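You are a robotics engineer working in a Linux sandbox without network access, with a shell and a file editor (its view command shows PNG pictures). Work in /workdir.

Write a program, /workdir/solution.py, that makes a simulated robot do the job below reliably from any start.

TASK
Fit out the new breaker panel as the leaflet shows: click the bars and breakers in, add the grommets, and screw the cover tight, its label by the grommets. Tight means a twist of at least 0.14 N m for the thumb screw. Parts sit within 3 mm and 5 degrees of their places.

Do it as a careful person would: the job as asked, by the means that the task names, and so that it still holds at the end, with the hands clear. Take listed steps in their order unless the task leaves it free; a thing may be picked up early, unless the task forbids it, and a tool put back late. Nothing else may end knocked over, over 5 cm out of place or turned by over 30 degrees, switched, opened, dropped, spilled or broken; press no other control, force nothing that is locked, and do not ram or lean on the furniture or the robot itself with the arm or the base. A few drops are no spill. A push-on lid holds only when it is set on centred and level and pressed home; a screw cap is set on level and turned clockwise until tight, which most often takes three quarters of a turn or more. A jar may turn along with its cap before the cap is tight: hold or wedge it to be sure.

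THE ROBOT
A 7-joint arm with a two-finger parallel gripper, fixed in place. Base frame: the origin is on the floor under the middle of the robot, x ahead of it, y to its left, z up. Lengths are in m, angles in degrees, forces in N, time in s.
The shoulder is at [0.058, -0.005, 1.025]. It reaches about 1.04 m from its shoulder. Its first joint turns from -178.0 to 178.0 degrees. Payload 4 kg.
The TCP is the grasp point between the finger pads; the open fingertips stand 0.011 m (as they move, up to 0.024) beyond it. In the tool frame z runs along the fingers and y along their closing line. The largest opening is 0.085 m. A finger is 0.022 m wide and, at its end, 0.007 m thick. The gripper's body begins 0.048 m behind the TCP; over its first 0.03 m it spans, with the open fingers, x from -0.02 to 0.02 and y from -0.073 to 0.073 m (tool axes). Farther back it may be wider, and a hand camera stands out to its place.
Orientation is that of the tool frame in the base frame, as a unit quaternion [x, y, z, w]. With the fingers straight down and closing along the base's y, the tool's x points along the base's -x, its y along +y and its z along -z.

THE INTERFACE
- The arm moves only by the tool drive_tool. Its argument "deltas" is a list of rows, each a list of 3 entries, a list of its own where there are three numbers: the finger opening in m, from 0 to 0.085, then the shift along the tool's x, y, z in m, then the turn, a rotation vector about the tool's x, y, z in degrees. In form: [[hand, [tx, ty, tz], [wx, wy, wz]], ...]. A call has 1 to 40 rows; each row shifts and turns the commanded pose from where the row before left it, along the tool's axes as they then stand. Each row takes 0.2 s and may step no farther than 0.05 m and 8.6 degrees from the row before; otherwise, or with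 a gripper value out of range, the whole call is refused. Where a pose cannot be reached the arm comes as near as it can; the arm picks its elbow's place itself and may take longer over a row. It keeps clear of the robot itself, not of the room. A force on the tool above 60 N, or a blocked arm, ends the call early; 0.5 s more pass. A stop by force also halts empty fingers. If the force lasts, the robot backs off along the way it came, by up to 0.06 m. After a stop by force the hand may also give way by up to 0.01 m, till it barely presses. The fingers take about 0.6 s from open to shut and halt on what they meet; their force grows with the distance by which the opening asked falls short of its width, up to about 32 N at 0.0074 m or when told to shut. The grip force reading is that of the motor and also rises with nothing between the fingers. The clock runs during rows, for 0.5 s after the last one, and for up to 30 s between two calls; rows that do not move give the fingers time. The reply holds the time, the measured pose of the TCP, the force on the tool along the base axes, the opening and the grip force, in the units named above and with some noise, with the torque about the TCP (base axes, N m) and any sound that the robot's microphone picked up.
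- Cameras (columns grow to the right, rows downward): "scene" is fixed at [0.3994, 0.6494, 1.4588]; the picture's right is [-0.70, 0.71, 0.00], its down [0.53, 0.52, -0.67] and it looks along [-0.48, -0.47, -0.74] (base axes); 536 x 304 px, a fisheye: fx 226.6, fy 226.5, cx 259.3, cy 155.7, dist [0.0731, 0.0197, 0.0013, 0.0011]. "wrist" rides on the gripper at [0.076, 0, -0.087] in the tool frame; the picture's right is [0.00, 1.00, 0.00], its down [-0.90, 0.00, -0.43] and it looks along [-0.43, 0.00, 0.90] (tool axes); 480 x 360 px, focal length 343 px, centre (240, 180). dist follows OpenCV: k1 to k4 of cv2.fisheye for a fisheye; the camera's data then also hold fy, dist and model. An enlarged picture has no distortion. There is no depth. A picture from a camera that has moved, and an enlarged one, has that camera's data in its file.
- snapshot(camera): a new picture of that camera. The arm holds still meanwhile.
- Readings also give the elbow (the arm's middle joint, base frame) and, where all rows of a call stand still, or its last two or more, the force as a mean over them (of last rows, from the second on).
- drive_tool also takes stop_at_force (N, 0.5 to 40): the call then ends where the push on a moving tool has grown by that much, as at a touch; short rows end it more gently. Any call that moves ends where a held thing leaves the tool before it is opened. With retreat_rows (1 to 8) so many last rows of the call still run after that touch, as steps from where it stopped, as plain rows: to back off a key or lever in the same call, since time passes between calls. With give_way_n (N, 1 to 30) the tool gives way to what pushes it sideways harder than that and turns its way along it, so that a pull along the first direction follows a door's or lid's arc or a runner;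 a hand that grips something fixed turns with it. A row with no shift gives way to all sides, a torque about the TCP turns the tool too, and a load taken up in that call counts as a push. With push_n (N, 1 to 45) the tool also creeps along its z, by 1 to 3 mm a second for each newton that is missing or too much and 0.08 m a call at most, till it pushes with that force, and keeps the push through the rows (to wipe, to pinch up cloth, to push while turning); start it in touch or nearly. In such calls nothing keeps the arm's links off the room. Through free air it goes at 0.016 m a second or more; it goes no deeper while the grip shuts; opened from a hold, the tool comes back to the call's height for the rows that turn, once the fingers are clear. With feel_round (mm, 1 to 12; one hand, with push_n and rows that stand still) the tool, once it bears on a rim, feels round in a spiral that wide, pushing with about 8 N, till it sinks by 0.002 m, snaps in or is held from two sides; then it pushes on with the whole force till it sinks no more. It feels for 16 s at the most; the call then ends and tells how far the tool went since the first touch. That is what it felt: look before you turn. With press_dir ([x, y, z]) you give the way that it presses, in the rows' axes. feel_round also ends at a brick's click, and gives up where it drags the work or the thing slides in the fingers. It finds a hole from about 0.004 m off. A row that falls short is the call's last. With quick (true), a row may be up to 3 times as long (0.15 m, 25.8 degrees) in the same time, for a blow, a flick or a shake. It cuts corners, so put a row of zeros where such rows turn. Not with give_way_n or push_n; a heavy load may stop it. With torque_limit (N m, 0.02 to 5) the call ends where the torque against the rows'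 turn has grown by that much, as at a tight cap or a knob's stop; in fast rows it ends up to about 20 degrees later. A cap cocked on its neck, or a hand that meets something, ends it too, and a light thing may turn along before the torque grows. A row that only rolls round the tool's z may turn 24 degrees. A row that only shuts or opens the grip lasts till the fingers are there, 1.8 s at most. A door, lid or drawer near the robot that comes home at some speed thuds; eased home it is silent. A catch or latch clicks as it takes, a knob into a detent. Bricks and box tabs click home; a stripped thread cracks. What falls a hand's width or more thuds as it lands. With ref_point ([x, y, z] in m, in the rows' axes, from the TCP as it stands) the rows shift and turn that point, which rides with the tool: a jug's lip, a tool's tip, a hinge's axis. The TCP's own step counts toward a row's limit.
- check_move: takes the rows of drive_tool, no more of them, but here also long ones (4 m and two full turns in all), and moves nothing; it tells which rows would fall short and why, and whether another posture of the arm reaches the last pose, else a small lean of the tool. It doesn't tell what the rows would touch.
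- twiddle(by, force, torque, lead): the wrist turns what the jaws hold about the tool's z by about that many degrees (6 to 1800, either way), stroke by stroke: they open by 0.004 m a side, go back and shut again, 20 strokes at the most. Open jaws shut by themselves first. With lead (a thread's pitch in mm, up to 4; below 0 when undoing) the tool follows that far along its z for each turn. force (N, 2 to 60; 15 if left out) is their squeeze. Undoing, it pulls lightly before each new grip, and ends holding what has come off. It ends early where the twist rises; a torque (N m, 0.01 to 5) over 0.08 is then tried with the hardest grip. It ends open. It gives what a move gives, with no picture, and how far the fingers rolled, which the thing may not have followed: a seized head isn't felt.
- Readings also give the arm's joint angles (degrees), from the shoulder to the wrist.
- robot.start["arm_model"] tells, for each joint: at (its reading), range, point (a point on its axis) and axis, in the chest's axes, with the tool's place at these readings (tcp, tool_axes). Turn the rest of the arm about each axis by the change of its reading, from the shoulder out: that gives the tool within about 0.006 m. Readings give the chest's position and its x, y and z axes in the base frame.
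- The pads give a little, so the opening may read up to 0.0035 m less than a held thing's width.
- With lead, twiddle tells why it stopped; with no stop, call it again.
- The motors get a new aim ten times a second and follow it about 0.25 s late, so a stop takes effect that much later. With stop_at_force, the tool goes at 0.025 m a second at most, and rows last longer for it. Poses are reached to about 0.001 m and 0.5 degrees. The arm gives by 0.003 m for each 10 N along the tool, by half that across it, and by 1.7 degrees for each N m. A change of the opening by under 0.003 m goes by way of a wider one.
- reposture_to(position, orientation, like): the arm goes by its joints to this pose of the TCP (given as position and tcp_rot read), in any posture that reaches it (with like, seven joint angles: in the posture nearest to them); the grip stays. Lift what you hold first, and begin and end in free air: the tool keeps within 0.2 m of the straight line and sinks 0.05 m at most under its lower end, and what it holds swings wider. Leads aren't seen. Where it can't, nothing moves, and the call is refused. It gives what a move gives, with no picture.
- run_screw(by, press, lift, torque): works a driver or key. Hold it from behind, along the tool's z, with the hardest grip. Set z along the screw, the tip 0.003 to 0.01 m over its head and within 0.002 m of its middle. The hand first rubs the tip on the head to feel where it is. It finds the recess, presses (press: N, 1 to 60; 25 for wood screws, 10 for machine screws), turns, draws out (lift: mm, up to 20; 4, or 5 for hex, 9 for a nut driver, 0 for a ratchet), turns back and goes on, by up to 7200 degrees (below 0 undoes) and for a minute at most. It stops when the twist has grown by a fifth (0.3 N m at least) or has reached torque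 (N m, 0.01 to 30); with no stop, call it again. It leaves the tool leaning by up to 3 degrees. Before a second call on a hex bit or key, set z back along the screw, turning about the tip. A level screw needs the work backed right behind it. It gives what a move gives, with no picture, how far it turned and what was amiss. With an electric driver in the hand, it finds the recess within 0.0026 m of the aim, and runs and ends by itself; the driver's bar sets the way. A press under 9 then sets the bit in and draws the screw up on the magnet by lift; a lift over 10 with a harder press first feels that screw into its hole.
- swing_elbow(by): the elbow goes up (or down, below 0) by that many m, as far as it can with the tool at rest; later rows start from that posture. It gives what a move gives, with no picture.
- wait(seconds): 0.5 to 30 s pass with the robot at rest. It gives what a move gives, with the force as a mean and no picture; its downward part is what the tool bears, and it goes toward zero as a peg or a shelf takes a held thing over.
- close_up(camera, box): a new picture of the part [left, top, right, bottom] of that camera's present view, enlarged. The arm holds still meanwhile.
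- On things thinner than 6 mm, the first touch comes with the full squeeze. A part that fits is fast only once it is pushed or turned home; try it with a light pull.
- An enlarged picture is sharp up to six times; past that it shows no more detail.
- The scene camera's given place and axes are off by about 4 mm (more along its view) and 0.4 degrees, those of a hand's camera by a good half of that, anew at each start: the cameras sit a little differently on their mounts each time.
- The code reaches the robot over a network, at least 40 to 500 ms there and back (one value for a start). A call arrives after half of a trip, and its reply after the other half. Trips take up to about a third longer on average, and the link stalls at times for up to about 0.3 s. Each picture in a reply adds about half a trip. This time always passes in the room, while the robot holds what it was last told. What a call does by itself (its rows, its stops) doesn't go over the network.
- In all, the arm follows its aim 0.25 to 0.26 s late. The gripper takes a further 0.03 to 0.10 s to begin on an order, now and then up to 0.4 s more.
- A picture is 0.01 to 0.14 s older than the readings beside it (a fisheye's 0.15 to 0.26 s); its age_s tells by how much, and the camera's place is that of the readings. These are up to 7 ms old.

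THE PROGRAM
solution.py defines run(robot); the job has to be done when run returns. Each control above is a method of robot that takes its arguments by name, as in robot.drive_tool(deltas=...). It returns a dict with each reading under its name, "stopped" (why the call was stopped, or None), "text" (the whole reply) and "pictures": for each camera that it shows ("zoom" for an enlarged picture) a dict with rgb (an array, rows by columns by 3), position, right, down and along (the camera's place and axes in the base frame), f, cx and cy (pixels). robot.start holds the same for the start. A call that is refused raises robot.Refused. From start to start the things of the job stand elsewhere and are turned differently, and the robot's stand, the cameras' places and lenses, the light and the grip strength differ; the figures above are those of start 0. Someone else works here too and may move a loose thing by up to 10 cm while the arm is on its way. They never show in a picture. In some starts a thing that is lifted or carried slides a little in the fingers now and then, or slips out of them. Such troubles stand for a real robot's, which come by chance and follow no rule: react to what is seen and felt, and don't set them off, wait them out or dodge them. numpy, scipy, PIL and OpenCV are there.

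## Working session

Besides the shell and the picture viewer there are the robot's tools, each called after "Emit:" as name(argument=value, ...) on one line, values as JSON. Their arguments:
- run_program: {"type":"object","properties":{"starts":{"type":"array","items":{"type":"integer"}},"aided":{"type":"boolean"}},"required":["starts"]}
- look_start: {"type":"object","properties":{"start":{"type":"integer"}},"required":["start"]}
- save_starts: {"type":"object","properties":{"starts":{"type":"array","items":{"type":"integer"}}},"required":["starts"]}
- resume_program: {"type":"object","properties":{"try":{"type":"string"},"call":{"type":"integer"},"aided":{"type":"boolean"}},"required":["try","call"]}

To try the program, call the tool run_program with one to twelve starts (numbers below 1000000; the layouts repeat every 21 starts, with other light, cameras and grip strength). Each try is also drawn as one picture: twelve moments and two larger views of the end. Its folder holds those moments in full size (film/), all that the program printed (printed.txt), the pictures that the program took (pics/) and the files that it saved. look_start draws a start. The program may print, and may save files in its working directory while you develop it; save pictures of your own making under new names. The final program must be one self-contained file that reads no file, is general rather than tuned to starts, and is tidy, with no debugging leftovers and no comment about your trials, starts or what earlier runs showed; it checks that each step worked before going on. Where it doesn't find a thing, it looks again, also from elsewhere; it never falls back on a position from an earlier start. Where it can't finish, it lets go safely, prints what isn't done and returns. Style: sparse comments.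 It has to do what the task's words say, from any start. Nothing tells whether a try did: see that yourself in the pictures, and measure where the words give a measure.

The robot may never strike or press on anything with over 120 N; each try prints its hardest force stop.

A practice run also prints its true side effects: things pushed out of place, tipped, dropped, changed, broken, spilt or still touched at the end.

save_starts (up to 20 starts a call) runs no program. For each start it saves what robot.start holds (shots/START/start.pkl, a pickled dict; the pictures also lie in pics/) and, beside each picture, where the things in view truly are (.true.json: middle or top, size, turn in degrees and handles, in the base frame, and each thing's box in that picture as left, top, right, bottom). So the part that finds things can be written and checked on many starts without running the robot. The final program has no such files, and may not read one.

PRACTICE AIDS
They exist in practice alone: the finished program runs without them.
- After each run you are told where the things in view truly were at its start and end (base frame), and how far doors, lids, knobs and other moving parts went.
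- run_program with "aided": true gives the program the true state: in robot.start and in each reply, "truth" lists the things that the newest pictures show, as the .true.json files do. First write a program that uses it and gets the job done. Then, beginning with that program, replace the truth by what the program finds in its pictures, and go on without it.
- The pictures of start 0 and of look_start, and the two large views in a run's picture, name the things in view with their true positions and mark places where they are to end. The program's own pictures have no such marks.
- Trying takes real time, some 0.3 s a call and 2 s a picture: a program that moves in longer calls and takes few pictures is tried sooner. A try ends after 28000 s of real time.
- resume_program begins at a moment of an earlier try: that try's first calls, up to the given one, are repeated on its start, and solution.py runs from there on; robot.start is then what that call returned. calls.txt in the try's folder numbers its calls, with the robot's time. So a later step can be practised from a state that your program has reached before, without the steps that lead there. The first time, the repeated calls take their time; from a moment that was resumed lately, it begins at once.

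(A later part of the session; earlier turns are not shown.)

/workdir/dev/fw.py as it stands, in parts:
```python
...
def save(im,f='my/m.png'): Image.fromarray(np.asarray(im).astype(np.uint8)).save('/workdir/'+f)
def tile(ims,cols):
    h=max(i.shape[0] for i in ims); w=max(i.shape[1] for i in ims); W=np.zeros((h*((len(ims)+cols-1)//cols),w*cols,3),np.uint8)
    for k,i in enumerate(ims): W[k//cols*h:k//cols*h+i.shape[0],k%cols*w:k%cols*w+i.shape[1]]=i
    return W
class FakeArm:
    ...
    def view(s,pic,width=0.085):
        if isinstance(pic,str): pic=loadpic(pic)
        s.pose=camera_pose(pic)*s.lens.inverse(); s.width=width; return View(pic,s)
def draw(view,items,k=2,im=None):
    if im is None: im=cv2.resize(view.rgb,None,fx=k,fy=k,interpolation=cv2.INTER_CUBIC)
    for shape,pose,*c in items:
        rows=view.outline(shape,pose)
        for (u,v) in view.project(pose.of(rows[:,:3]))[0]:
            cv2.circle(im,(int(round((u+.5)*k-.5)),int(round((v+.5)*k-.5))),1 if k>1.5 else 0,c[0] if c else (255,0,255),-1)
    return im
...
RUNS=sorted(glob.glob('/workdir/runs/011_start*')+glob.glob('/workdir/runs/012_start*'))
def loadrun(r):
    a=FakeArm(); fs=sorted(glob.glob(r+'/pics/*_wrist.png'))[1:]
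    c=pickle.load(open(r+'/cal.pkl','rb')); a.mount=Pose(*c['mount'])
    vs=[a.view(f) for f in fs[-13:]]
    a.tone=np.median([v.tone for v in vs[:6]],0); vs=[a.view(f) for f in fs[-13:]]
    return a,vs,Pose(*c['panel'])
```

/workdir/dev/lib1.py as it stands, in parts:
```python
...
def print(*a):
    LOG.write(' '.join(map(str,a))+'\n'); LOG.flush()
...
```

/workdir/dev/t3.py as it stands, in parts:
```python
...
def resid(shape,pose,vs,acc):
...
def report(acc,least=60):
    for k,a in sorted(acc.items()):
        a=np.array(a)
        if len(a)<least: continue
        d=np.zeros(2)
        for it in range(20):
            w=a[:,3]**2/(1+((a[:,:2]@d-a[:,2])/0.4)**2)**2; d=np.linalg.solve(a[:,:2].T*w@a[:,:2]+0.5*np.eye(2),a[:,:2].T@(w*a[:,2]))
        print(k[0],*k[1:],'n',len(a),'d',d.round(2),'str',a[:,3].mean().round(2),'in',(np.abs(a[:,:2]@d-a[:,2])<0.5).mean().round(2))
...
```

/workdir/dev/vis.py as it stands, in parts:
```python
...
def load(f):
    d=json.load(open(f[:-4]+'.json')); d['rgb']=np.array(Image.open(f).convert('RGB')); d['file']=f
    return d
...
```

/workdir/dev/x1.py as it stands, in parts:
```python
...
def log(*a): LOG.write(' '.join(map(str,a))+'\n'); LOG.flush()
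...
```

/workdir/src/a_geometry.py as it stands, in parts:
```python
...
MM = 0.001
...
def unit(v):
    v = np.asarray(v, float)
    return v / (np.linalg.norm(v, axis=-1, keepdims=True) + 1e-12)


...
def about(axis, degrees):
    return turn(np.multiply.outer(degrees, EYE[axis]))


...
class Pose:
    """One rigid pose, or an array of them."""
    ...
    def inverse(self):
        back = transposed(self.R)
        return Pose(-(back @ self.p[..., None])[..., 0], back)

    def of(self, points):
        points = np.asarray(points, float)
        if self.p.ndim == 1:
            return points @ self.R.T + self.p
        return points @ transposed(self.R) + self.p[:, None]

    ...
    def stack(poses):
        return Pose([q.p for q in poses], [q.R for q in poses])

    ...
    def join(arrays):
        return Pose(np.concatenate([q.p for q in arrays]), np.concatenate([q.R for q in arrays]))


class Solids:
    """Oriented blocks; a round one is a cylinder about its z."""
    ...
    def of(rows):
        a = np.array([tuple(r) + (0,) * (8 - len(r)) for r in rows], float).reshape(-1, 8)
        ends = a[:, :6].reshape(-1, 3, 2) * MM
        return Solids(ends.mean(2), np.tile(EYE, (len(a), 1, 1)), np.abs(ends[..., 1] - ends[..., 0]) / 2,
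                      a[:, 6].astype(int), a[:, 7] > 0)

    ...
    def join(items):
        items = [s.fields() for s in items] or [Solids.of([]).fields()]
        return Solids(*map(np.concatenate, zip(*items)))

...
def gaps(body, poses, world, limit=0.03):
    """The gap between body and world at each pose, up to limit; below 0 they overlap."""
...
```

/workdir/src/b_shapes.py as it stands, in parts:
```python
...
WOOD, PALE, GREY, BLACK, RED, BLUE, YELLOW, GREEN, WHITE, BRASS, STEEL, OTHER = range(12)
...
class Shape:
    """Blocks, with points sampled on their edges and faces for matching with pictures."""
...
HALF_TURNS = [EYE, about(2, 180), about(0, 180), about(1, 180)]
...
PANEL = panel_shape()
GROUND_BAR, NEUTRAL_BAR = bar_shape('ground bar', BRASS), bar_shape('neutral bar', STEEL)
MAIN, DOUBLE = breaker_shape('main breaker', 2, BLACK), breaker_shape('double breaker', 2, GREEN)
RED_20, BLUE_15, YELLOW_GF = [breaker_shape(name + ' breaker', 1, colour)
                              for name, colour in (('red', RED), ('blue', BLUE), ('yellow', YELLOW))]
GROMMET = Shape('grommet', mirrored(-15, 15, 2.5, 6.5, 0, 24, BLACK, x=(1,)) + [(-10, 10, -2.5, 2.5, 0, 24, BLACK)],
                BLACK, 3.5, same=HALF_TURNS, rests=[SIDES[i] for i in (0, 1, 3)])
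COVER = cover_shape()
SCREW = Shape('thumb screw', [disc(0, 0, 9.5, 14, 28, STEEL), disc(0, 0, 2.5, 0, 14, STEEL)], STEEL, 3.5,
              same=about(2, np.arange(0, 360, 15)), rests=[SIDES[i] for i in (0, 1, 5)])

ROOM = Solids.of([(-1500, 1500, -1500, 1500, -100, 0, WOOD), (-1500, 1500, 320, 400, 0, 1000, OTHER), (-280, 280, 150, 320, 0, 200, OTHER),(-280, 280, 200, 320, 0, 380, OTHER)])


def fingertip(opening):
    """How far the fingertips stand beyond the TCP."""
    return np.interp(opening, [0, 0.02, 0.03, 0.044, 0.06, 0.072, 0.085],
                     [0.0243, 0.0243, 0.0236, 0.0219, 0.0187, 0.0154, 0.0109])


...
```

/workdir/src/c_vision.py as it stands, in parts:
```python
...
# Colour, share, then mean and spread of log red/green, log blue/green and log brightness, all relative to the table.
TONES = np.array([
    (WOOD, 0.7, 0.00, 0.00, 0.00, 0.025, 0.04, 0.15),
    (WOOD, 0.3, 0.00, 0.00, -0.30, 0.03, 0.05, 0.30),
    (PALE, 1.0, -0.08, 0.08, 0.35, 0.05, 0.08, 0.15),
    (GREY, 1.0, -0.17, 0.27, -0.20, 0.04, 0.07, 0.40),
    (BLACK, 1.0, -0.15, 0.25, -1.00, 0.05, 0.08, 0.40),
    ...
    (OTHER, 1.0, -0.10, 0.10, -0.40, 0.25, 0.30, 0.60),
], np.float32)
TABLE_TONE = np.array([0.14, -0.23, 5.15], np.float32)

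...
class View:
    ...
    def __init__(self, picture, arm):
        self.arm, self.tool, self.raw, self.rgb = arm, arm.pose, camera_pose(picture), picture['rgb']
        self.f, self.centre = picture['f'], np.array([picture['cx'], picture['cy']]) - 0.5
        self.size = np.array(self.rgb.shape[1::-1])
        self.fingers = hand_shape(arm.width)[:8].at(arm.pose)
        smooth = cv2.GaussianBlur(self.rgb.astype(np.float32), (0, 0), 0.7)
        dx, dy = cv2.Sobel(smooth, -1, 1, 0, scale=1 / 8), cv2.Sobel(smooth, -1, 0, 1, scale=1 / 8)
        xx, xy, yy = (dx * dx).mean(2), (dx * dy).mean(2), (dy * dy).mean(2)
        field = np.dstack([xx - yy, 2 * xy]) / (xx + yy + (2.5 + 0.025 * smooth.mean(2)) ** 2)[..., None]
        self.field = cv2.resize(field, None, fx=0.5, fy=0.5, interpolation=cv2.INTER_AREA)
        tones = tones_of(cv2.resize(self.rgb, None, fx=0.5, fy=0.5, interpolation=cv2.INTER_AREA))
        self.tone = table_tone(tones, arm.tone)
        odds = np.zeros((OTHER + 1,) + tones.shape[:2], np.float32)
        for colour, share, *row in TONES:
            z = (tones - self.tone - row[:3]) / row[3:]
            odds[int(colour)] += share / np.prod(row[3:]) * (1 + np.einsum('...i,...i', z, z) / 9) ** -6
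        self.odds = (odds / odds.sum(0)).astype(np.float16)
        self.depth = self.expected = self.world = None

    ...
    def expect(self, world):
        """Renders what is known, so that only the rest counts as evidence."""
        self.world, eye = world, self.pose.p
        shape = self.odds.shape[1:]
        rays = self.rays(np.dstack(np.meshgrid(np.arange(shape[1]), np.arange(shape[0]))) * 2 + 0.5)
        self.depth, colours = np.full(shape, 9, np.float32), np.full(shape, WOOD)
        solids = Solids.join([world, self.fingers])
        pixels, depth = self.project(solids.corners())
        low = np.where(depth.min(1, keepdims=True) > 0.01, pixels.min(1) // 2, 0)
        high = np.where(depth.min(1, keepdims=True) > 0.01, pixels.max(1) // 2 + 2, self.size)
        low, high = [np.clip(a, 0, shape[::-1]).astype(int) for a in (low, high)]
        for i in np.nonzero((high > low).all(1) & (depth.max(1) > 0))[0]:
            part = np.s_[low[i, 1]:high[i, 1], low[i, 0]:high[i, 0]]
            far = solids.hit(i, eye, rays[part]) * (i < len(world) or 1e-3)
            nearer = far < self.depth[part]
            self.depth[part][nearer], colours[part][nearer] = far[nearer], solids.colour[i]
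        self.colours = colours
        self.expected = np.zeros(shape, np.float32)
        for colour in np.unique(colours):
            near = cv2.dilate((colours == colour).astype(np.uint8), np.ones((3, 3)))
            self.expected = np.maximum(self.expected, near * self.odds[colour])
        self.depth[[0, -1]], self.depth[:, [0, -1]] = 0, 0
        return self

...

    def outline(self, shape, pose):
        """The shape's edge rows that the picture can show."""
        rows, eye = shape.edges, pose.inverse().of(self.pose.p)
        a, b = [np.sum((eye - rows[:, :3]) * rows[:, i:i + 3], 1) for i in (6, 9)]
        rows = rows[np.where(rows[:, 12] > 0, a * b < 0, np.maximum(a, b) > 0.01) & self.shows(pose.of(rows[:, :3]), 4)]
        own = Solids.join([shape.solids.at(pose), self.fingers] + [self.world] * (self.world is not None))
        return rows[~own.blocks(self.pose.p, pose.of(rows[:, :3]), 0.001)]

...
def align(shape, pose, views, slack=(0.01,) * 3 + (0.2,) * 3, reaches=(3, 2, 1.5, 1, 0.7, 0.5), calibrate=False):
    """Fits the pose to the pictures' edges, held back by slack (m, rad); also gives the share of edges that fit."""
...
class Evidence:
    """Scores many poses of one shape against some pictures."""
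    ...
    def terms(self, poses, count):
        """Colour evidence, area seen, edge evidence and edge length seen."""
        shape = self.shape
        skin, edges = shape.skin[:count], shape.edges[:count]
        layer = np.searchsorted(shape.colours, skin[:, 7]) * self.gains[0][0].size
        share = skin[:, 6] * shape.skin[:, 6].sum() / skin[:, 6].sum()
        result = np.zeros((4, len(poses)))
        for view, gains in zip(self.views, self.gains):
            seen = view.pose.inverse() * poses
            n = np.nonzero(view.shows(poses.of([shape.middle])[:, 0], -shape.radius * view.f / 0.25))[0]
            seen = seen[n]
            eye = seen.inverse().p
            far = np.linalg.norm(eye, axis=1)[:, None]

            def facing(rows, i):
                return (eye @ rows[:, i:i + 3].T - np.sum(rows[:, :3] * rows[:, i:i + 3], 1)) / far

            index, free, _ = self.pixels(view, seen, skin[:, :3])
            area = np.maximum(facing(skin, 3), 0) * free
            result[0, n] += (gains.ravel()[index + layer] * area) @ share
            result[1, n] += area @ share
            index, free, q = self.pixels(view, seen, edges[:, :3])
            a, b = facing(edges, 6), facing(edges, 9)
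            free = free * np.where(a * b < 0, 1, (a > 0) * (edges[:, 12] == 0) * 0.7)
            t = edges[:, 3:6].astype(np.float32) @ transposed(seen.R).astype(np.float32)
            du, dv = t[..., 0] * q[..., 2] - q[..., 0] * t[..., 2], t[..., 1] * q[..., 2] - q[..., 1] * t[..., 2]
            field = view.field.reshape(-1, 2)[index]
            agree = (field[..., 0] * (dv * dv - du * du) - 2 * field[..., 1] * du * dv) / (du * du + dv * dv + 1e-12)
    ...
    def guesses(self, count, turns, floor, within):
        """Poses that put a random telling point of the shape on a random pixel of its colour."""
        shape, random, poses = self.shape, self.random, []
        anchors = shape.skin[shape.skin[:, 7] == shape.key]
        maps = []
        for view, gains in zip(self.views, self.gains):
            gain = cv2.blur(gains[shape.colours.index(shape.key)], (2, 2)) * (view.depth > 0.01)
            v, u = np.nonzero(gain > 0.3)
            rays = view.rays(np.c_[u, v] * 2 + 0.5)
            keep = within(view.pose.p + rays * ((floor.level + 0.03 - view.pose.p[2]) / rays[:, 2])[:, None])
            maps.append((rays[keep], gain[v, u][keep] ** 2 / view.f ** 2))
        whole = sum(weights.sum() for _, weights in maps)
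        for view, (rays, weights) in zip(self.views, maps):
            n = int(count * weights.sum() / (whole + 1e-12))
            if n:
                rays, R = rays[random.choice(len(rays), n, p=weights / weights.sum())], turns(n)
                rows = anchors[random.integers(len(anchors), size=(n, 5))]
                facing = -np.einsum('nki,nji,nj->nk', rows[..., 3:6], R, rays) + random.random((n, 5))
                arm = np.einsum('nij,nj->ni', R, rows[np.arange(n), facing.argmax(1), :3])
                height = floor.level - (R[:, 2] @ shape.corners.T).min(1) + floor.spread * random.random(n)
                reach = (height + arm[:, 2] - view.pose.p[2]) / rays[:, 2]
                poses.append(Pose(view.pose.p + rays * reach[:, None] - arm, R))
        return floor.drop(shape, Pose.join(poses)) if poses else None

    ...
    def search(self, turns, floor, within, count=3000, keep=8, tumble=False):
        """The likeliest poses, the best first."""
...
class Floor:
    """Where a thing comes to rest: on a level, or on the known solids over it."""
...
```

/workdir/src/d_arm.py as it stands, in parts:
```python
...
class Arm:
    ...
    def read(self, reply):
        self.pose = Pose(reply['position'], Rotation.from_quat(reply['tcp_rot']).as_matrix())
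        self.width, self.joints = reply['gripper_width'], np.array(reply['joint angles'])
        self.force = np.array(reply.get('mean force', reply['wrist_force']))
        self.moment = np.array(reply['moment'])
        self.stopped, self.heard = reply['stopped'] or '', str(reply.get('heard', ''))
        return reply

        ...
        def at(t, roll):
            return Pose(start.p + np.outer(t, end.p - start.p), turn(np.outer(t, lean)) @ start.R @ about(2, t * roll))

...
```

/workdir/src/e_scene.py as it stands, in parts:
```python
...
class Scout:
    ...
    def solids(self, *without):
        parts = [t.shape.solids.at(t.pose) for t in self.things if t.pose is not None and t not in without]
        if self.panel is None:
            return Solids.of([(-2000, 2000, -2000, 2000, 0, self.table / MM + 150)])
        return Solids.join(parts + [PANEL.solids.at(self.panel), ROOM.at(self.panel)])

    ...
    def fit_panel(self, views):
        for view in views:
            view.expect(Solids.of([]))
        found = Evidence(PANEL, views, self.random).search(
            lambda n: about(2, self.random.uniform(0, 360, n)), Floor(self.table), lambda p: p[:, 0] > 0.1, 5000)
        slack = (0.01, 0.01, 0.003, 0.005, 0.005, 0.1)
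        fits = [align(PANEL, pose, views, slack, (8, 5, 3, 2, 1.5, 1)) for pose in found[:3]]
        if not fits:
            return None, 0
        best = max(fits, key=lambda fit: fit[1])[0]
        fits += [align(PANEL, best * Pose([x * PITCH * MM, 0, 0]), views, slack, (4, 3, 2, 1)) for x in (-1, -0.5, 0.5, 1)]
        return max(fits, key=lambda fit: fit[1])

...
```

View /workdir/my/m.png

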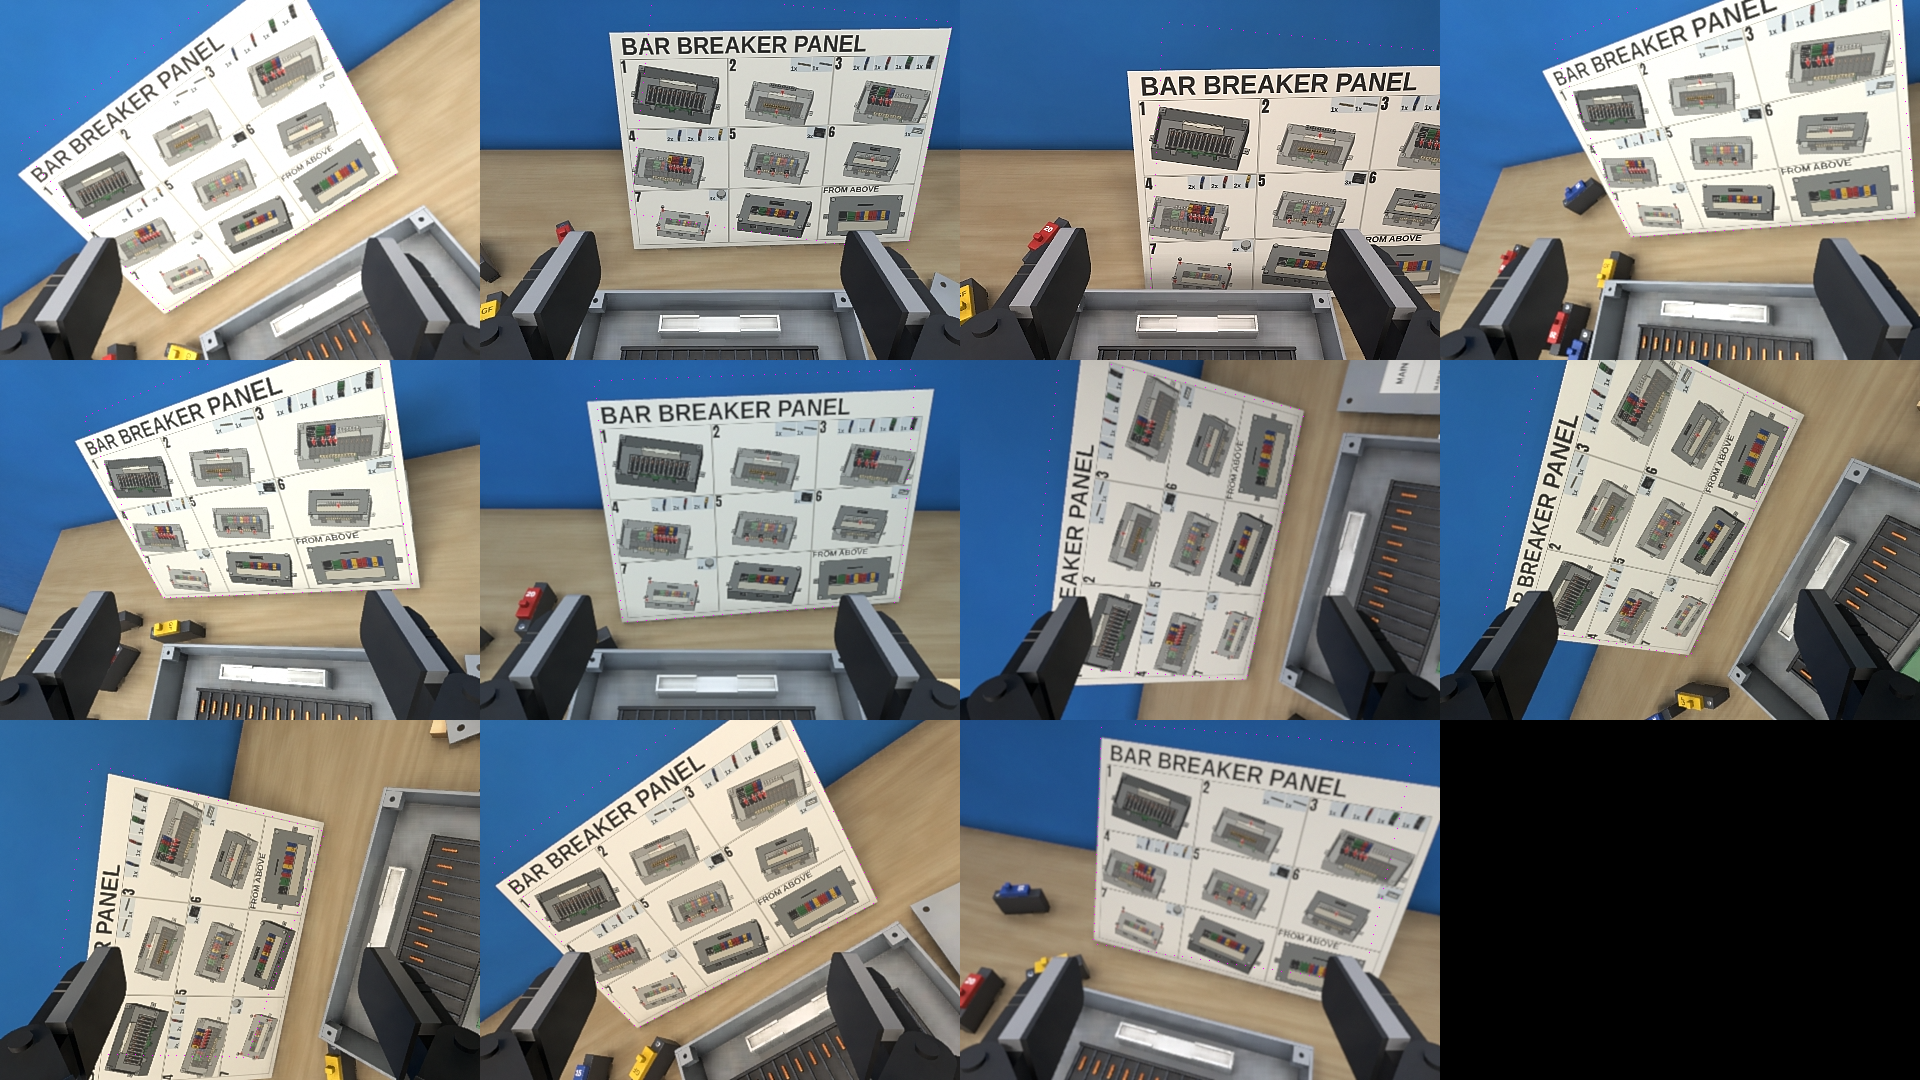

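```bash
cd /workdir; python3 - <<'E'
p='/workdir/src/b_shapes.py'; s=open(p).read()
old=s[s.index("ROOM = Solids"):s.index("def fingertip(")]
s=s.replace("\n\n"+old,'''LEAFLET = Shape('leaflet', [(-210, 210, 0, 300, -4, 0, WHITE)], WHITE, 14, rests=[about(0, 60)])
STRIP = Shape('screw strip', [(-85, 85, -14, 14, 0, 16, PALE)], PALE, 8, same=HALF_TURNS[:2])
REST = Shape('cover rest', [(-80, 80, -8, 8, 0, 18, PALE)], PALE, 8, same=HALF_TURNS[:2])
ROOM = Solids.of([(-1500, 1500, -1500, 1500, -100, 0, WOOD), (-1500, 1500, 400, 500, 0, 1000, OTHER),
                  (680, 800, -1500, 1500, 0, 1000, OTHER)])


''')
s=s.replace("LEAFLET =","\nLEAFLET =").replace("\n\nLEAFLET =","\nLEAFLET =")
open(p,'w').write(s)
E
cat > dev/t6.py <<'E'
from fw import *
from t3 import resid,report
np.set_printoptions(suppress=True,linewidth=200)
rng=np.random.default_rng(0)
def truth_of(r):
    n=int(r.split('start')[1])%21; T={}
    for f in glob.glob(f'/workdir/shots/{n}/pics/*.true.json'):
        for t in json.load(open(f))['things']: T[tuple(t['centre'])]=t
    return list(T.values())
LIST=((LEAFLET,1),(COVER,1),(STRIP,1),(REST,2),(DOUBLE,1),(RED_20,3),(BLUE_15,3),(YELLOW_GF,2),(MAIN,1),(GROUND_BAR,1),(NEUTRAL_BAR,1),(GROMMET,3),(SCREW,4))
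def survey(r,verbose=True):
    a,vs,P=loadrun(r); W=[PANEL.solids.at(P),ROOM.at(P)]; items=[(PANEL,P)]; T=truth_of(r); lines=[]
    def within(p):
        q=P.inverse().of(p); return (np.abs(q[:,0])<0.68)&(q[:,1]>-0.3)&(q[:,1]<0.42)
    for sh,cnt in LIST:
        t=time.time()
        for v in vs: v.expect(Solids.join(W))
        e=Evidence(sh,vs,rng); fixed=sh in (LEAFLET,STRIP,REST)
        res=e.search(lambda n:about(2,P.yaw+rng.uniform(-1,1,n)*(6 if fixed else 180))@sh.rests[0],Floor(P.p[2]+0.012*(sh is COVER)),within,1500*cnt+1000,3*cnt+2)
        got=[];s=sh.name[:8]+':'
        for p in res:
            if any(np.linalg.norm(p.of(sh.middle)-g.of(sh.middle))<0.012 or gaps(sh.solids,Pose.stack([p]),sh.solids.at(g)).min()<-0.004 for g in got): continue
            free=sh in (COVER,LEAFLET)
            p,q=align(sh,p,vs,(0.01,0.01,0.01,.1,.1,.1) if free else (0.01,0.01,0.003 if sh is SCREW else 1e-5,1e-5,1e-5,.2),(12,8,5,4,3,2,1,.7) if free else (3,2,1.5,1,.7))
            c,ar,ed,ln=e.terms(Pose.stack([p]),None)[:,0]; got.append(p)
            m=p.of(sh.middle); tt=min(T,key=lambda t:np.linalg.norm(m-t['centre'])); d=(m-tt['centre'])*1000
            s+=' [%.2f %.2f %.2f'%(c/ar,ed/ln,q)+(' d%.1f,%.1f,%.1f y%.0f'%(*d,(p.yaw-tt['yaw']+(180 if len(sh.same)==1 else 90))%(360 if len(sh.same)==1 else 180)-(180 if len(sh.same)==1 else 90)) if np.linalg.norm(d)<15 else '')+']'
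            if len(got)<=cnt: W.append(sh.solids.at(p)); items.append((sh,p))
            if len(got)>cnt: break
        if verbose: print(s,'%.1fs'%(time.time()-t))
    return a,vs,P,items
if __name__=='__main__':
    for r in [RUNS[int(i)] for i in sys.argv[1:]]:
        print(r); a,vs,P,items=survey(r)
        for v in vs: v.world=None
        save(tile([draw(v,items,2) for v in (vs[7],vs[8],vs[9],vs[10])],2))
E
cd dev; python3 t6.py 0 2
```

```text
/workdir/runs/011_start0
leaflet: [0.81 0.84 0.92] [0.68 0.13 0.34] 1.4s
cover: [0.71 0.73 0.76 d-1.2,-0.1,1.1 y0] [0.12 0.06 0.17] 1.8s
screw st: [0.27 0.69 0.85] [-0.00 0.46 0.73] 1.6s
cover re: [-0.02 0.46 0.68] [-0.06 0.70 0.82] [-0.25 0.40 0.47 d-8.4,7.0,1.4 y0] 1.7s
double b: [0.71 0.05 0.12] [0.58 0.57 0.71 d-1.2,-0.8,0.4 y-1] 1.2s
red brea: [0.35 0.53 0.68 d-1.0,0.2,0.4 y1] [0.61 0.60 0.70 d-0.4,-0.8,0.4 y-1] [0.23 0.62 0.78 d-1.0,-0.6,0.4 y1] [0.65 0.08 0.28] 2.2s
blue bre: [0.56 0.59 0.73 d-0.9,0.3,0.4 y-0] [0.24 0.59 0.73 d-0.7,0.2,0.4 y-1] [0.24 0.51 0.61 d0.0,0.4,0.4 y1] [0.11 0.20 0.27] 2.2s
yellow b: [0.24 0.51 0.68 d-0.9,0.6,0.4 y1] [0.25 0.55 0.76 d-0.2,0.1,0.4 y-1] [0.50 0.09 0.32] 1.8s
main bre: [0.55 0.58 0.74 d-0.2,0.2,0.4 y-1] [0.77 0.16 0.31] 1.2s
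ground b: [0.43 0.49 0.68 d0.5,-0.0,0.4 y-0] [nan 0.89 0.90] 1.3s
neutral : [0.20 0.53 0.71 d-0.8,0.3,0.4 y-0] [0.37 0.17 0.22] 1.2s
grommet: [0.19 0.54 0.79 d-0.3,-0.5,0.4 y-1] [0.17 0.42 0.77 d-1.2,0.2,0.4 y-0] [0.18 0.50 0.74 d0.3,0.7,0.4 y-0] [0.90 0.11 0.27] 1.8s
thumb sc: [0.03 0.35 0.70] [-0.13 0.41 0.77] [0.05 0.19 0.45] [0.95 0.27 0.59] [0.15 0.33 0.54] 2.0s
/workdir/runs/012_start24
leaflet: [0.77 0.33 0.44] [0.53 0.28 0.53] 1.3s
cover: [0.77 0.64 0.72 d-0.1,0.2,0.6 y-0] [0.45 0.21 0.51] 1.7s
screw st: [0.18 0.72 0.91] [0.49 0.12 0.44] 1.3s
cover re: [0.65 0.10 0.37] [0.66 0.25 0.53] 1.6s
double b: [0.64 0.11 0.22] [0.47 0.60 0.81 d-0.6,0.5,0.5 y-0] 1.0s
red brea: [0.60 0.51 0.74 d0.3,-0.6,0.5 y1] [0.45 0.55 0.77 d-0.1,0.8,0.5 y0] [0.40 0.56 0.72 d-0.2,0.4,0.5 y-1] [0.17 0.16 0.50] 1.8s
blue bre: [0.56 0.54 0.73 d0.4,0.3,0.5 y1] [0.53 0.54 0.76 d0.1,1.2,0.5 y-0] [0.53 0.47 0.70 d0.1,-0.1,0.5 y-179] [0.07 0.18 0.54] 2.6s
yellow b: [0.49 0.53 0.72 d-0.6,0.0,0.5 y-0] [0.47 0.60 0.78 d0.6,0.6,0.5 y0] [0.13 0.14 0.50] 1.7s
main bre: [0.92 0.05 0.12] [0.98 0.07 0.16] 1.2s
ground b: [0.47 0.46 0.72 d-0.8,1.5,0.5 y-0] 1.2s
neutral : [0.23 0.51 0.68 d0.0,0.2,0.5 y0] [0.39 0.34 0.56] 1.5s
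grommet: [0.47 0.51 0.84 d0.1,0.5,0.5 y0] [0.39 0.45 0.78 d-0.4,0.2,0.5 y0] [0.29 0.46 0.81] [0.54 0.19 0.52] 2.5s
thumb sc: [0.08 0.34 0.69] [-0.08 0.62 0.87] [0.86 0.07 0.34] [0.50 0.09 0.46] [0.43 0.09 0.58] 2.6s/workdir/dev/t6.py:27: RuntimeWarning: invalid value encountered in scalar divide
  s+=' [%.2f %.2f %.2f'%(c/ar,ed/ln,q)+(' d%.1f,%.1f,%.1f y%.0f'%(*d,(p.yaw-tt['yaw']+(180 if len(sh.same)==1 else 90))%(360 if len(sh.same)==1 else 180)-(180 if len(sh.same)==1 else 90)) if np.linalg.norm(d)<15 else '')+']'
```

View /workdir/my/m.png

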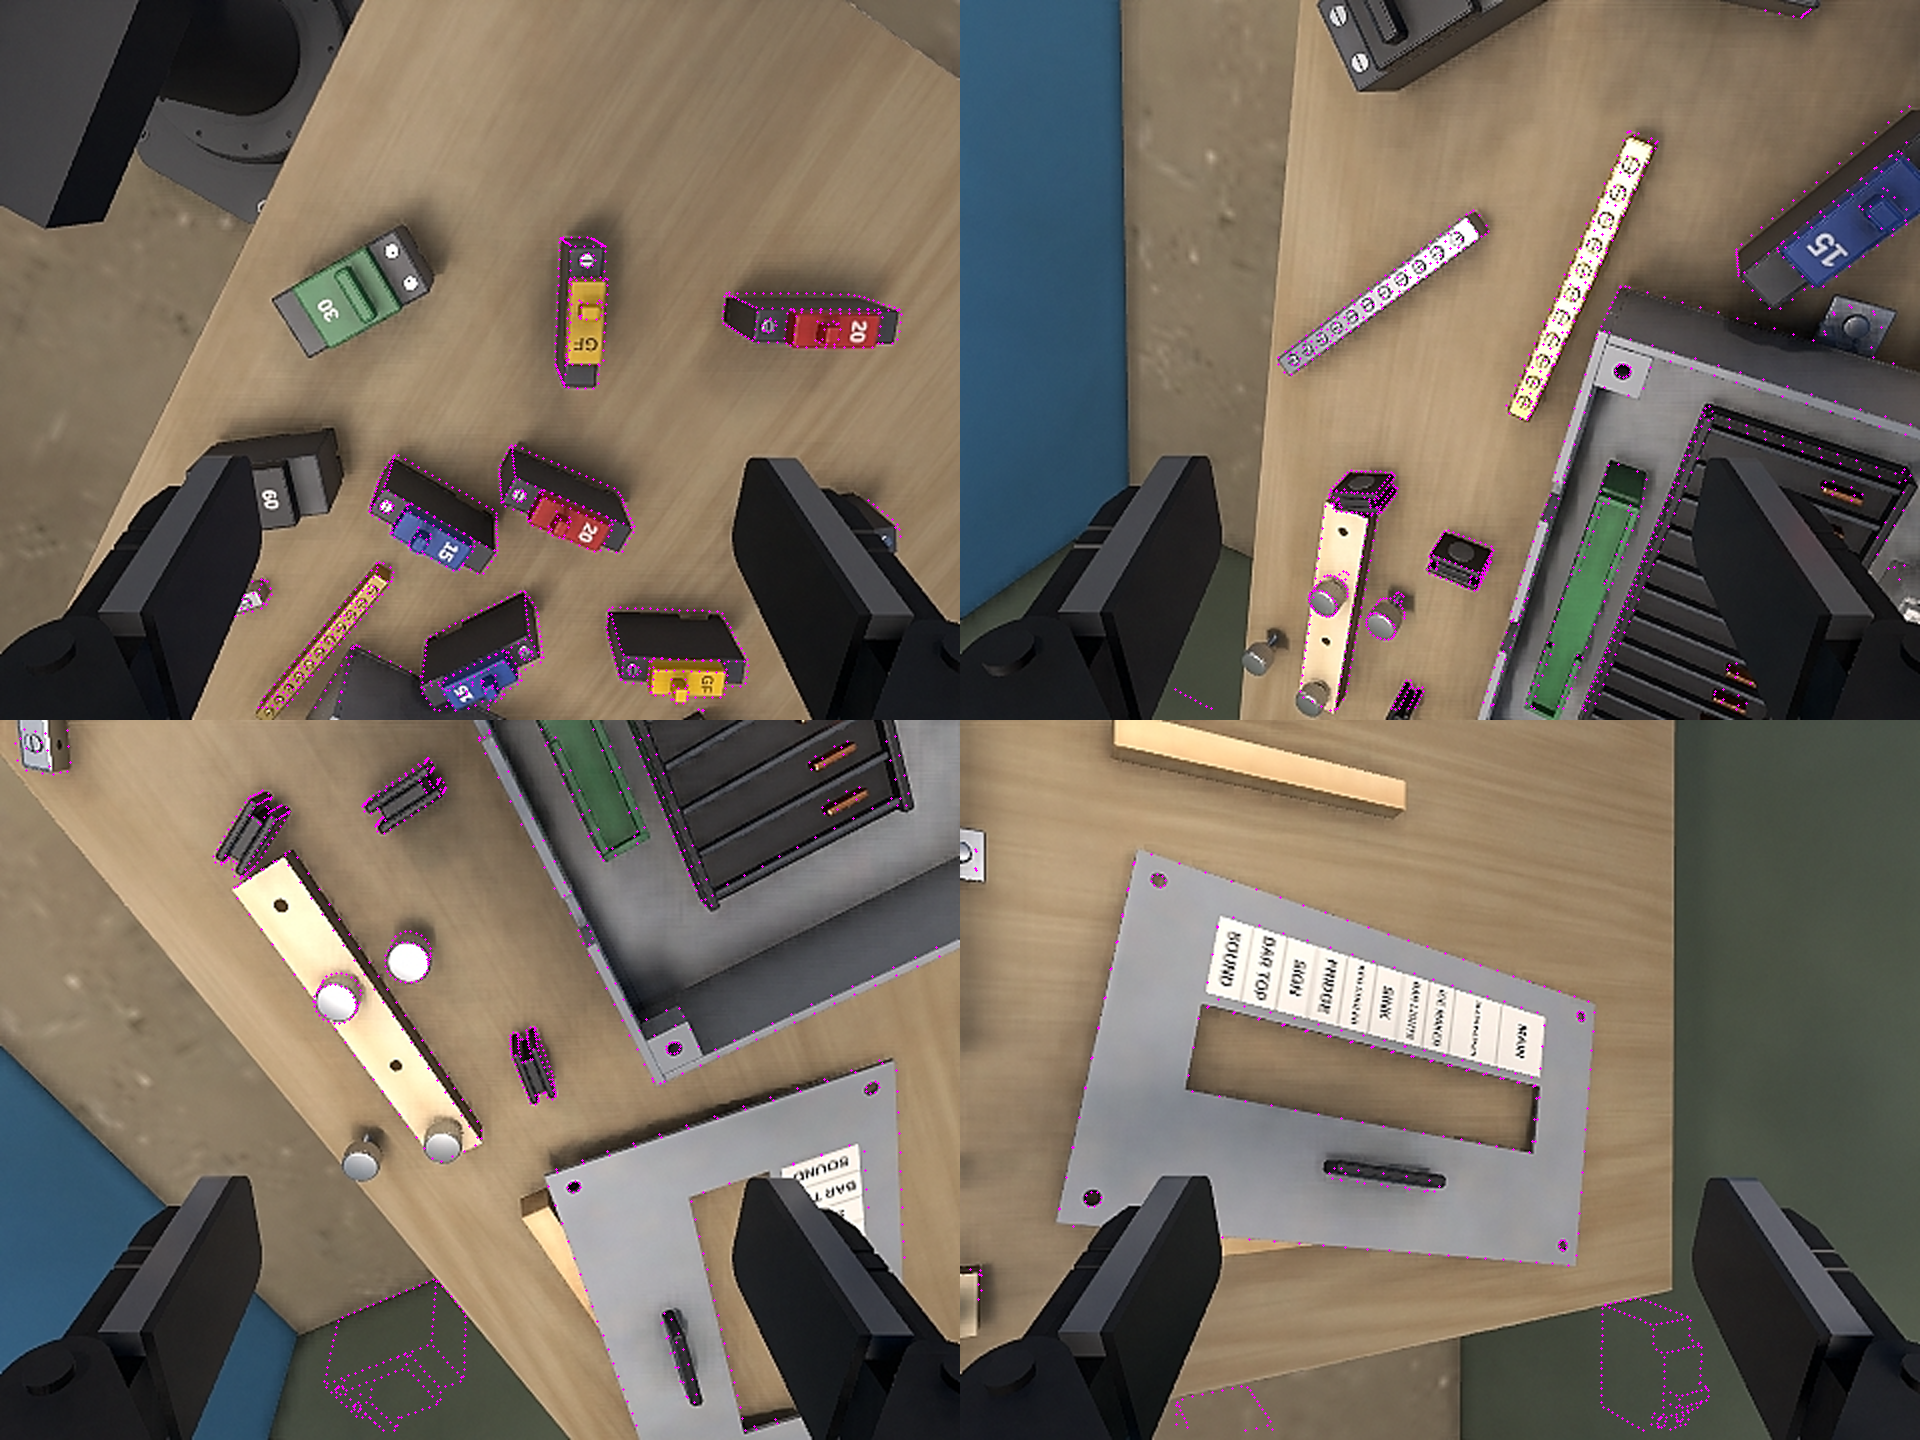

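```bash
cd /workdir; python3 - <<'E'
p='/workdir/src/b_shapes.py'; s=open(p).read()
s=s.replace('''ROOM = Solids.of([(-1500, 1500, -1500, 1500, -100, 0, WOOD), (-1500, 1500, 400, 500, 0, 1000, OTHER),
                  (680, 800, -1500, 1500, 0, 1000, OTHER)])''','''BENCH = Solids.of([(-650, 650, -275, 400, -100, 0, WOOD), (-1500, 1500, 400, 500, 0, 1000, OTHER),
                   (680, 800, -1500, 1500, 0, 1000, OTHER)])''')
open(p,'w').write(s)
p='/workdir/src/c_vision.py'; s=open(p).read()
old=s[s.index("        odds = np.zeros((OTHER + 1,)"):s.index("        self.depth = self.expected")]
s=s.replace(old,'''        odds = np.zeros((OTHER + 1, 2) + tones.shape[:2], np.float32)
        tones = np.moveaxis(tones - self.tone, -1, 0).copy()
        for colour, side, share, *row in TONES:
            z = sum(((tones[i] - row[i]) / row[i + 3]) ** 2 for i in range(3))
            z = np.square(1 / (1 + z / 9))
            odds[int(colour), int(side)] += share / np.prod(row[3:]) * z * z * z
        self.odds = (odds / odds.sum((0, 1))).astype(np.float16)
''')
old=s[s.index("        self.depth, colours = np.full"):s.index("        solids = Solids.join([world, self.fingers])")]
s=s.replace(old,"        self.depth, colours = np.full(shape, 9, np.float32), np.full(shape, OTHER)\n")
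old=s[s.index("        self.colours = colours"):s.index("    def outline(")]
s=s.replace(old,'''        points = rays * self.depth[..., None]
        normals = np.cross(np.gradient(points, axis=0), np.gradient(points, axis=1))
        self.labels = colours * 2 + (np.abs(unit(normals)[..., 2]) < 0.6)
        self.expected = np.where(colours == OTHER, 0.3, 0).astype(np.float32)
        for label in np.unique(self.labels):
            near = cv2.dilate((self.labels == label).astype(np.uint8), np.ones((3, 3)))
            self.expected = np.maximum(self.expected, near * self.odds[label // 2, label % 2])
        self.depth[[0, -1]], self.depth[:, [0, -1]] = 0, 0
        return self

    def gain(self, colour):
        """By how much each pixel looks more like a top or a side of this colour than like what is expected there."""
        return np.clip(np.log((self.odds[colour].astype(np.float32) + 0.005) / (self.expected + 0.012)) / 2.5, -1, 1)

''')
s=s.replace("layer = np.searchsorted(shape.colours, skin[:, 7]) * self.gains[0][0].size","layer = 2 * np.searchsorted(shape.colours, skin[:, 7]) + (poses.R[:, 2] @ skin[:, 3:6].T < 0.6)")
s=s.replace("gains.ravel()[index + layer] * area","gains.ravel()[index + layer[n] * view.depth.size] * area")
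s=s.replace("gain = cv2.blur(gains[shape.colours.index(shape.key)], (2, 2))","gain = cv2.blur(gains[shape.colours.index(shape.key)].max(0), (2, 2))")
import re
a=s.index("TONES = np.array(["); b=s.index("], np.float32)\nTABLE_TONE")
rows=s[a:b].split('\n')[1:-1]
s=s[:a]+"TONES = np.array([\n"+''.join(re.sub(r'\((\w+),',r'(\1, %d,'%k,r)+'\n' for r in rows for k in (0,1))+s[b:]
open(p,'w').write(s)
p='/workdir/src/e_scene.py'; s=open(p).read()
s=s.replace("ROOM.at","BENCH.at").replace("view.expect(Solids.of([]))","view.expect(Solids.of([(-3000, 3000, -3000, 3000, 0, self.table / MM, WOOD)]))")
open(p,'w').write(s)
E
cd dev; sed -i 's/ROOM/BENCH/; s/if len(got)<=cnt: W.append(sh.solids.at(p)); items.append((sh,p))/if ed\/ln>0.3 and q>0.6 and sum(i[0] is sh for i in items)<cnt: W.append(sh.looks.at(p)); items.append((sh,p))/; s/if len(got)>cnt: break/if len(got)>cnt+1: break/; s/W=\[PANEL.solids/W=[PANEL.looks/' t6.py
cat > t7.py <<'E'
from t6 import *
def one(r):
    a,vs,P,items=survey(r,False)
    print(r[-8:],[(s.name[:8],sum(i[0] is s for i in items)-c) for s,c in LIST if sum(i[0] is s for i in items)!=c],flush=True)
    pickle.dump([(s.name,p.p,p.R) for s,p in items],open(r+'/items.pkl','wb'))
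if __name__=='__main__':
    import multiprocessing as mp
    mp.Pool(2).map(one,RUNS)
E
cat >> fw.py <<'E'
SHAPES={s.name:s for s in list(globals().values()) if isinstance(s,Shape)}
def loaditems(r): return [(SHAPES[n],Pose(p,R)) for n,p,R in pickle.load(open(r+'/items.pkl','rb'))]
E
export OMP_NUM_THREADS=1 OPENBLAS_NUM_THREADS=1; time python3 t7.py 2>/dev/null
cat > t8.py <<'E'
from fw import *
from t3 import resid,report
np.set_printoptions(suppress=True,linewidth=200)
acc={}
for r in RUNS:
    a,vs,P=loadrun(r); items=loaditems(r)
    for s,p in items[1:]:
        W=Solids.join([i.solids.at(q) for i,q in items if q is not p])
        for v in vs: v.world=W
        resid(s,p,vs,acc.setdefault('single' if s in (RED_20,BLUE_15,YELLOW_GF) else 'wide' if s in (MAIN,DOUBLE) else 'bar' if 'bar' in s.name else s.name,{}))
for k in ('single','wide','bar','grommet','cover','thumb screw'): print(k); report(acc[k],100)
E
python3 t8.py
```

```text
real	0m10.315s
user	0m17.422s
sys	0m0.741s
Traceback (most recent call last):
  File "/workdir/dev/t8.py", line 6, in <module>
    a,vs,P=loadrun(r); items=loaditems(r)
                             ~~~~~~~~~^^^
  File "/workdir/dev/fw.py", line 33, in loaditems
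    def loaditems(r): return [(SHAPES[n],Pose(p,R)) for n,p,R in pickle.load(open(r+'/items.pkl','rb'))]
                                                                             ~~~~^^^^^^^^^^^^^^^^^^^^^
FileNotFoundError: [Errno 2] No such file or directory: '/workdir/runs/011_start0/items.pkl'
```

```bash
cd /workdir/dev; export OMP_NUM_THREADS=1 OPENBLAS_NUM_THREADS=1; python3 t6.py 0 2>&1 | tail -8
```

```text
    return _wrapfunc(a, 'clip', a_min, a_max, out=out, **kwargs)
    return bound(*args, **kwds)
    return um.clip(a, min, max, out=out, **kwargs)
           ~~~~~~~^^^^^^^^^^^^^^^^^^^^^^^^^^^^^^^^
ValueError: operands could not be broadcast together with shapes (55,2) () (3,) 
```

```bash
cd /workdir/dev; sed -i 's/shape = self.odds.shape\[1:\]/shape = self.odds.shape[2:]/' ../src/c_vision.py; export OMP_NUM_THREADS=1 OPENBLAS_NUM_THREADS=1; time python3 t7.py 2>&1 | grep -v "Warn\|s+=" | tail -20; python3 t8.py
```

```text
1_start0 [('thumb sc', -1)]
_start24 []
1_start1 []
_start25 []
_start26 [('cover re', -1)]
_start30 [('red brea', -1), ('grommet', -1), ('thumb sc', -1)]
_start28 []
_start31 []
  if ed/ln>0.3 and q>0.6 and sum(i[0] is sh for i in items)<cnt: W.append(sh.looks.at(p)); items.append((sh,p))
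_start32 [('thumb sc', -1)]
_start40 [('blue bre', -1)]
_start35 []
single
x 4.0 70.0 n 469 d [-0.3  -0.19] str 0.6 in 0.5
x 12.0 70.0 n 479 d [-1.03  0.08] str 0.61 in 0.45
x 22.0 50.0 n 871 d [-0.4  -0.56] str 0.66 in 0.5
x 22.0 60.0 n 2065 d [-0.34 -0.93] str 0.7 in 0.61
x 27.4 50.4 n 227 d [ 0.28 -1.17] str 0.75 in 0.63
x 34.6 50.0 n 123 d [ 0.03 -0.29] str 0.73 in 0.53
x 34.6 50.4 n 249 d [-0.11 -1.18] str 0.74 in 0.55
x 38.0 0.0 n 828 d [-0.57  1.37] str 0.71 in 0.58
x 38.0 50.0 n 2075 d [-0.2 -1.8] str 0.67 in 0.56
y 3.6 50.0 n 223 d [0.03 0.08] str 0.74 in 0.56
y 3.6 50.4 n 473 d [-0.28 -0.91] str 0.74 in 0.52
y 5.0 70.0 n 975 d [-0.28  0.01] str 0.63 in 0.52
y 9.0 0.0 n 3593 d [-1.46  1.41] str 0.64 in 0.39
y 9.0 50.0 n 7448 d [-0.41 -0.77] str 0.64 in 0.5
y 9.0 60.0 n 4317 d [-0.17 -0.57] str 0.69 in 0.61
z 5.0 4.0 n 670 d [-0.04 -0.06] str 0.62 in 0.47
z 5.0 12.0 n 739 d [-0.78 -1.17] str 0.59 in 0.45
z 9.0 22.0 n 1470 d [-0.65 -0.22] str 0.63 in 0.46
z 9.0 38.0 n 7103 d [-0.1  -0.35] str 0.69 in 0.51
wide
x 4.0 70.0 n 170 d [ 0.32 -1.11] str 0.67 in 0.61
x 12.0 70.0 n 169 d [-0.42 -0.71] str 0.6 in 0.43
x 22.0 60.0 n 432 d [-0.12 -0.33] str 0.68 in 0.51
x 38.0 0.0 n 268 d [-0.59  1.26] str 0.7 in 0.54
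x 38.0 50.0 n 475 d [-0.17 -1.4 ] str 0.68 in 0.62
y 14.5 70.0 n 114 d [-0.18  0.05] str 0.64 in 0.48
y 18.5 0.0 n 580 d [-1.23  1.97] str 0.62 in 0.44
y 18.5 50.0 n 581 d [-0.25 -0.77] str 0.62 in 0.54
y 18.5 60.0 n 545 d [-0.17 -0.17] str 0.68 in 0.6
z 18.5 22.0 n 187 d [-0.39 -0.42] str 0.64 in 0.53
z 18.5 38.0 n 1047 d [-0.29 -0.59] str 0.68 in 0.57
bar
x 4.0 16.0 n 1526 d [ 1.05 -0.16] str 0.72 in 0.44
x 6.0 0.0 n 1766 d [-0.38  0.39] str 0.67 in 0.52
x 6.0 16.0 n 3558 d [-0.51 -1.47] str 0.75 in 0.68
y 70.0 0.0 n 155 d [-0.31  0.55] str 0.65 in 0.52
y 70.0 16.0 n 340 d [-0.29 -0.66] str 0.71 in 0.48
z 70.0 6.0 n 719 d [-0.31 -0.05] str 0.61 in 0.46
grommet
x 2.5 0.0 n 191 d [0.71 0.68] str 0.63 in 0.63
x 2.5 24.0 n 1306 d [ 0.57 -0.73] str 0.68 in 0.52
x 6.5 0.0 n 1215 d [-0.02  1.55] str 0.72 in 0.75
x 6.5 24.0 n 2996 d [-0.11 -0.69] str 0.7 in 0.62
y 10.0 0.0 n 107 d [-0.14  0.59] str 0.69 in 0.77
y 10.0 24.0 n 646 d [-0.19 -0.54] str 0.68 in 0.67
y 15.0 0.0 n 266 d [-0.53  1.2 ] str 0.75 in 0.7
y 15.0 24.0 n 646 d [-0.16 -1.33] str 0.67 in 0.62
z 15.0 2.5 n 2520 d [-0.18  0.43] str 0.69 in 0.53
z 15.0 6.5 n 3064 d [-0.62 -0.17] str 0.74 in 0.69
cover
x 23.0 0.0 n 732 d [0.4  1.53] str 0.76 in 0.74
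x 23.0 3.0 n 1418 d [ 0.18 -0.94] str 0.72 in 0.66
x 28.0 3.0 n 322 d [1.28 0.36] str 0.71 in 0.72
x 28.0 3.2 n 636 d [1.26 0.29] str 0.7 in 0.67
x 52.0 3.0 n 105 d [ 0.08 -0.21] str 0.7 in 0.38
x 52.0 25.0 n 140 d [-1.   -0.22] str 0.64 in 0.34
x 58.0 25.0 n 140 d [ 0.48 -0.02] str 0.75 in 0.25
x 75.0 3.0 n 260 d [-1.88  0.18] str 0.67 in 0.83
x 75.0 3.2 n 589 d [-1.88  0.27] str 0.69 in 0.8
x 95.0 0.0 n 663 d [-0.01  1.82] str 0.77 in 0.71
x 95.0 3.0 n 1646 d [ 0.11 -0.59] str 0.67 in 0.71
y 114.0 3.2 n 237 d [-0.05 -0.03] str 0.68 in 0.78
y 115.0 0.0 n 127 d [0.09 1.12] str 0.79 in 0.57
y 115.0 3.0 n 225 d [-0.27 -0.35] str 0.76 in 0.76
y 160.0 0.0 n 256 d [-0.06  1.73] str 0.75 in 0.6
y 160.0 3.0 n 834 d [ 0.01 -0.17] str 0.65 in 0.81
thumb screw
x 9.5 14.0 n 128 d [-0.39 -0.22] str 0.62 in 0.34
x 9.5 28.0 n 295 d [-0.07 -0.02] str 0.69 in 0.61
y 9.5 14.0 n 138 d [-0.1  -0.02] str 0.61 in 0.32
y 9.5 28.0 n 316 d [-0.09 -0.07] str 0.69 in 0.56
z 2.5 9.2 n 114 d [-0.14  0.09] str 0.68 in 0.58
real	2m46.902s
user	5m7.443s
sys	0m1.840s
```

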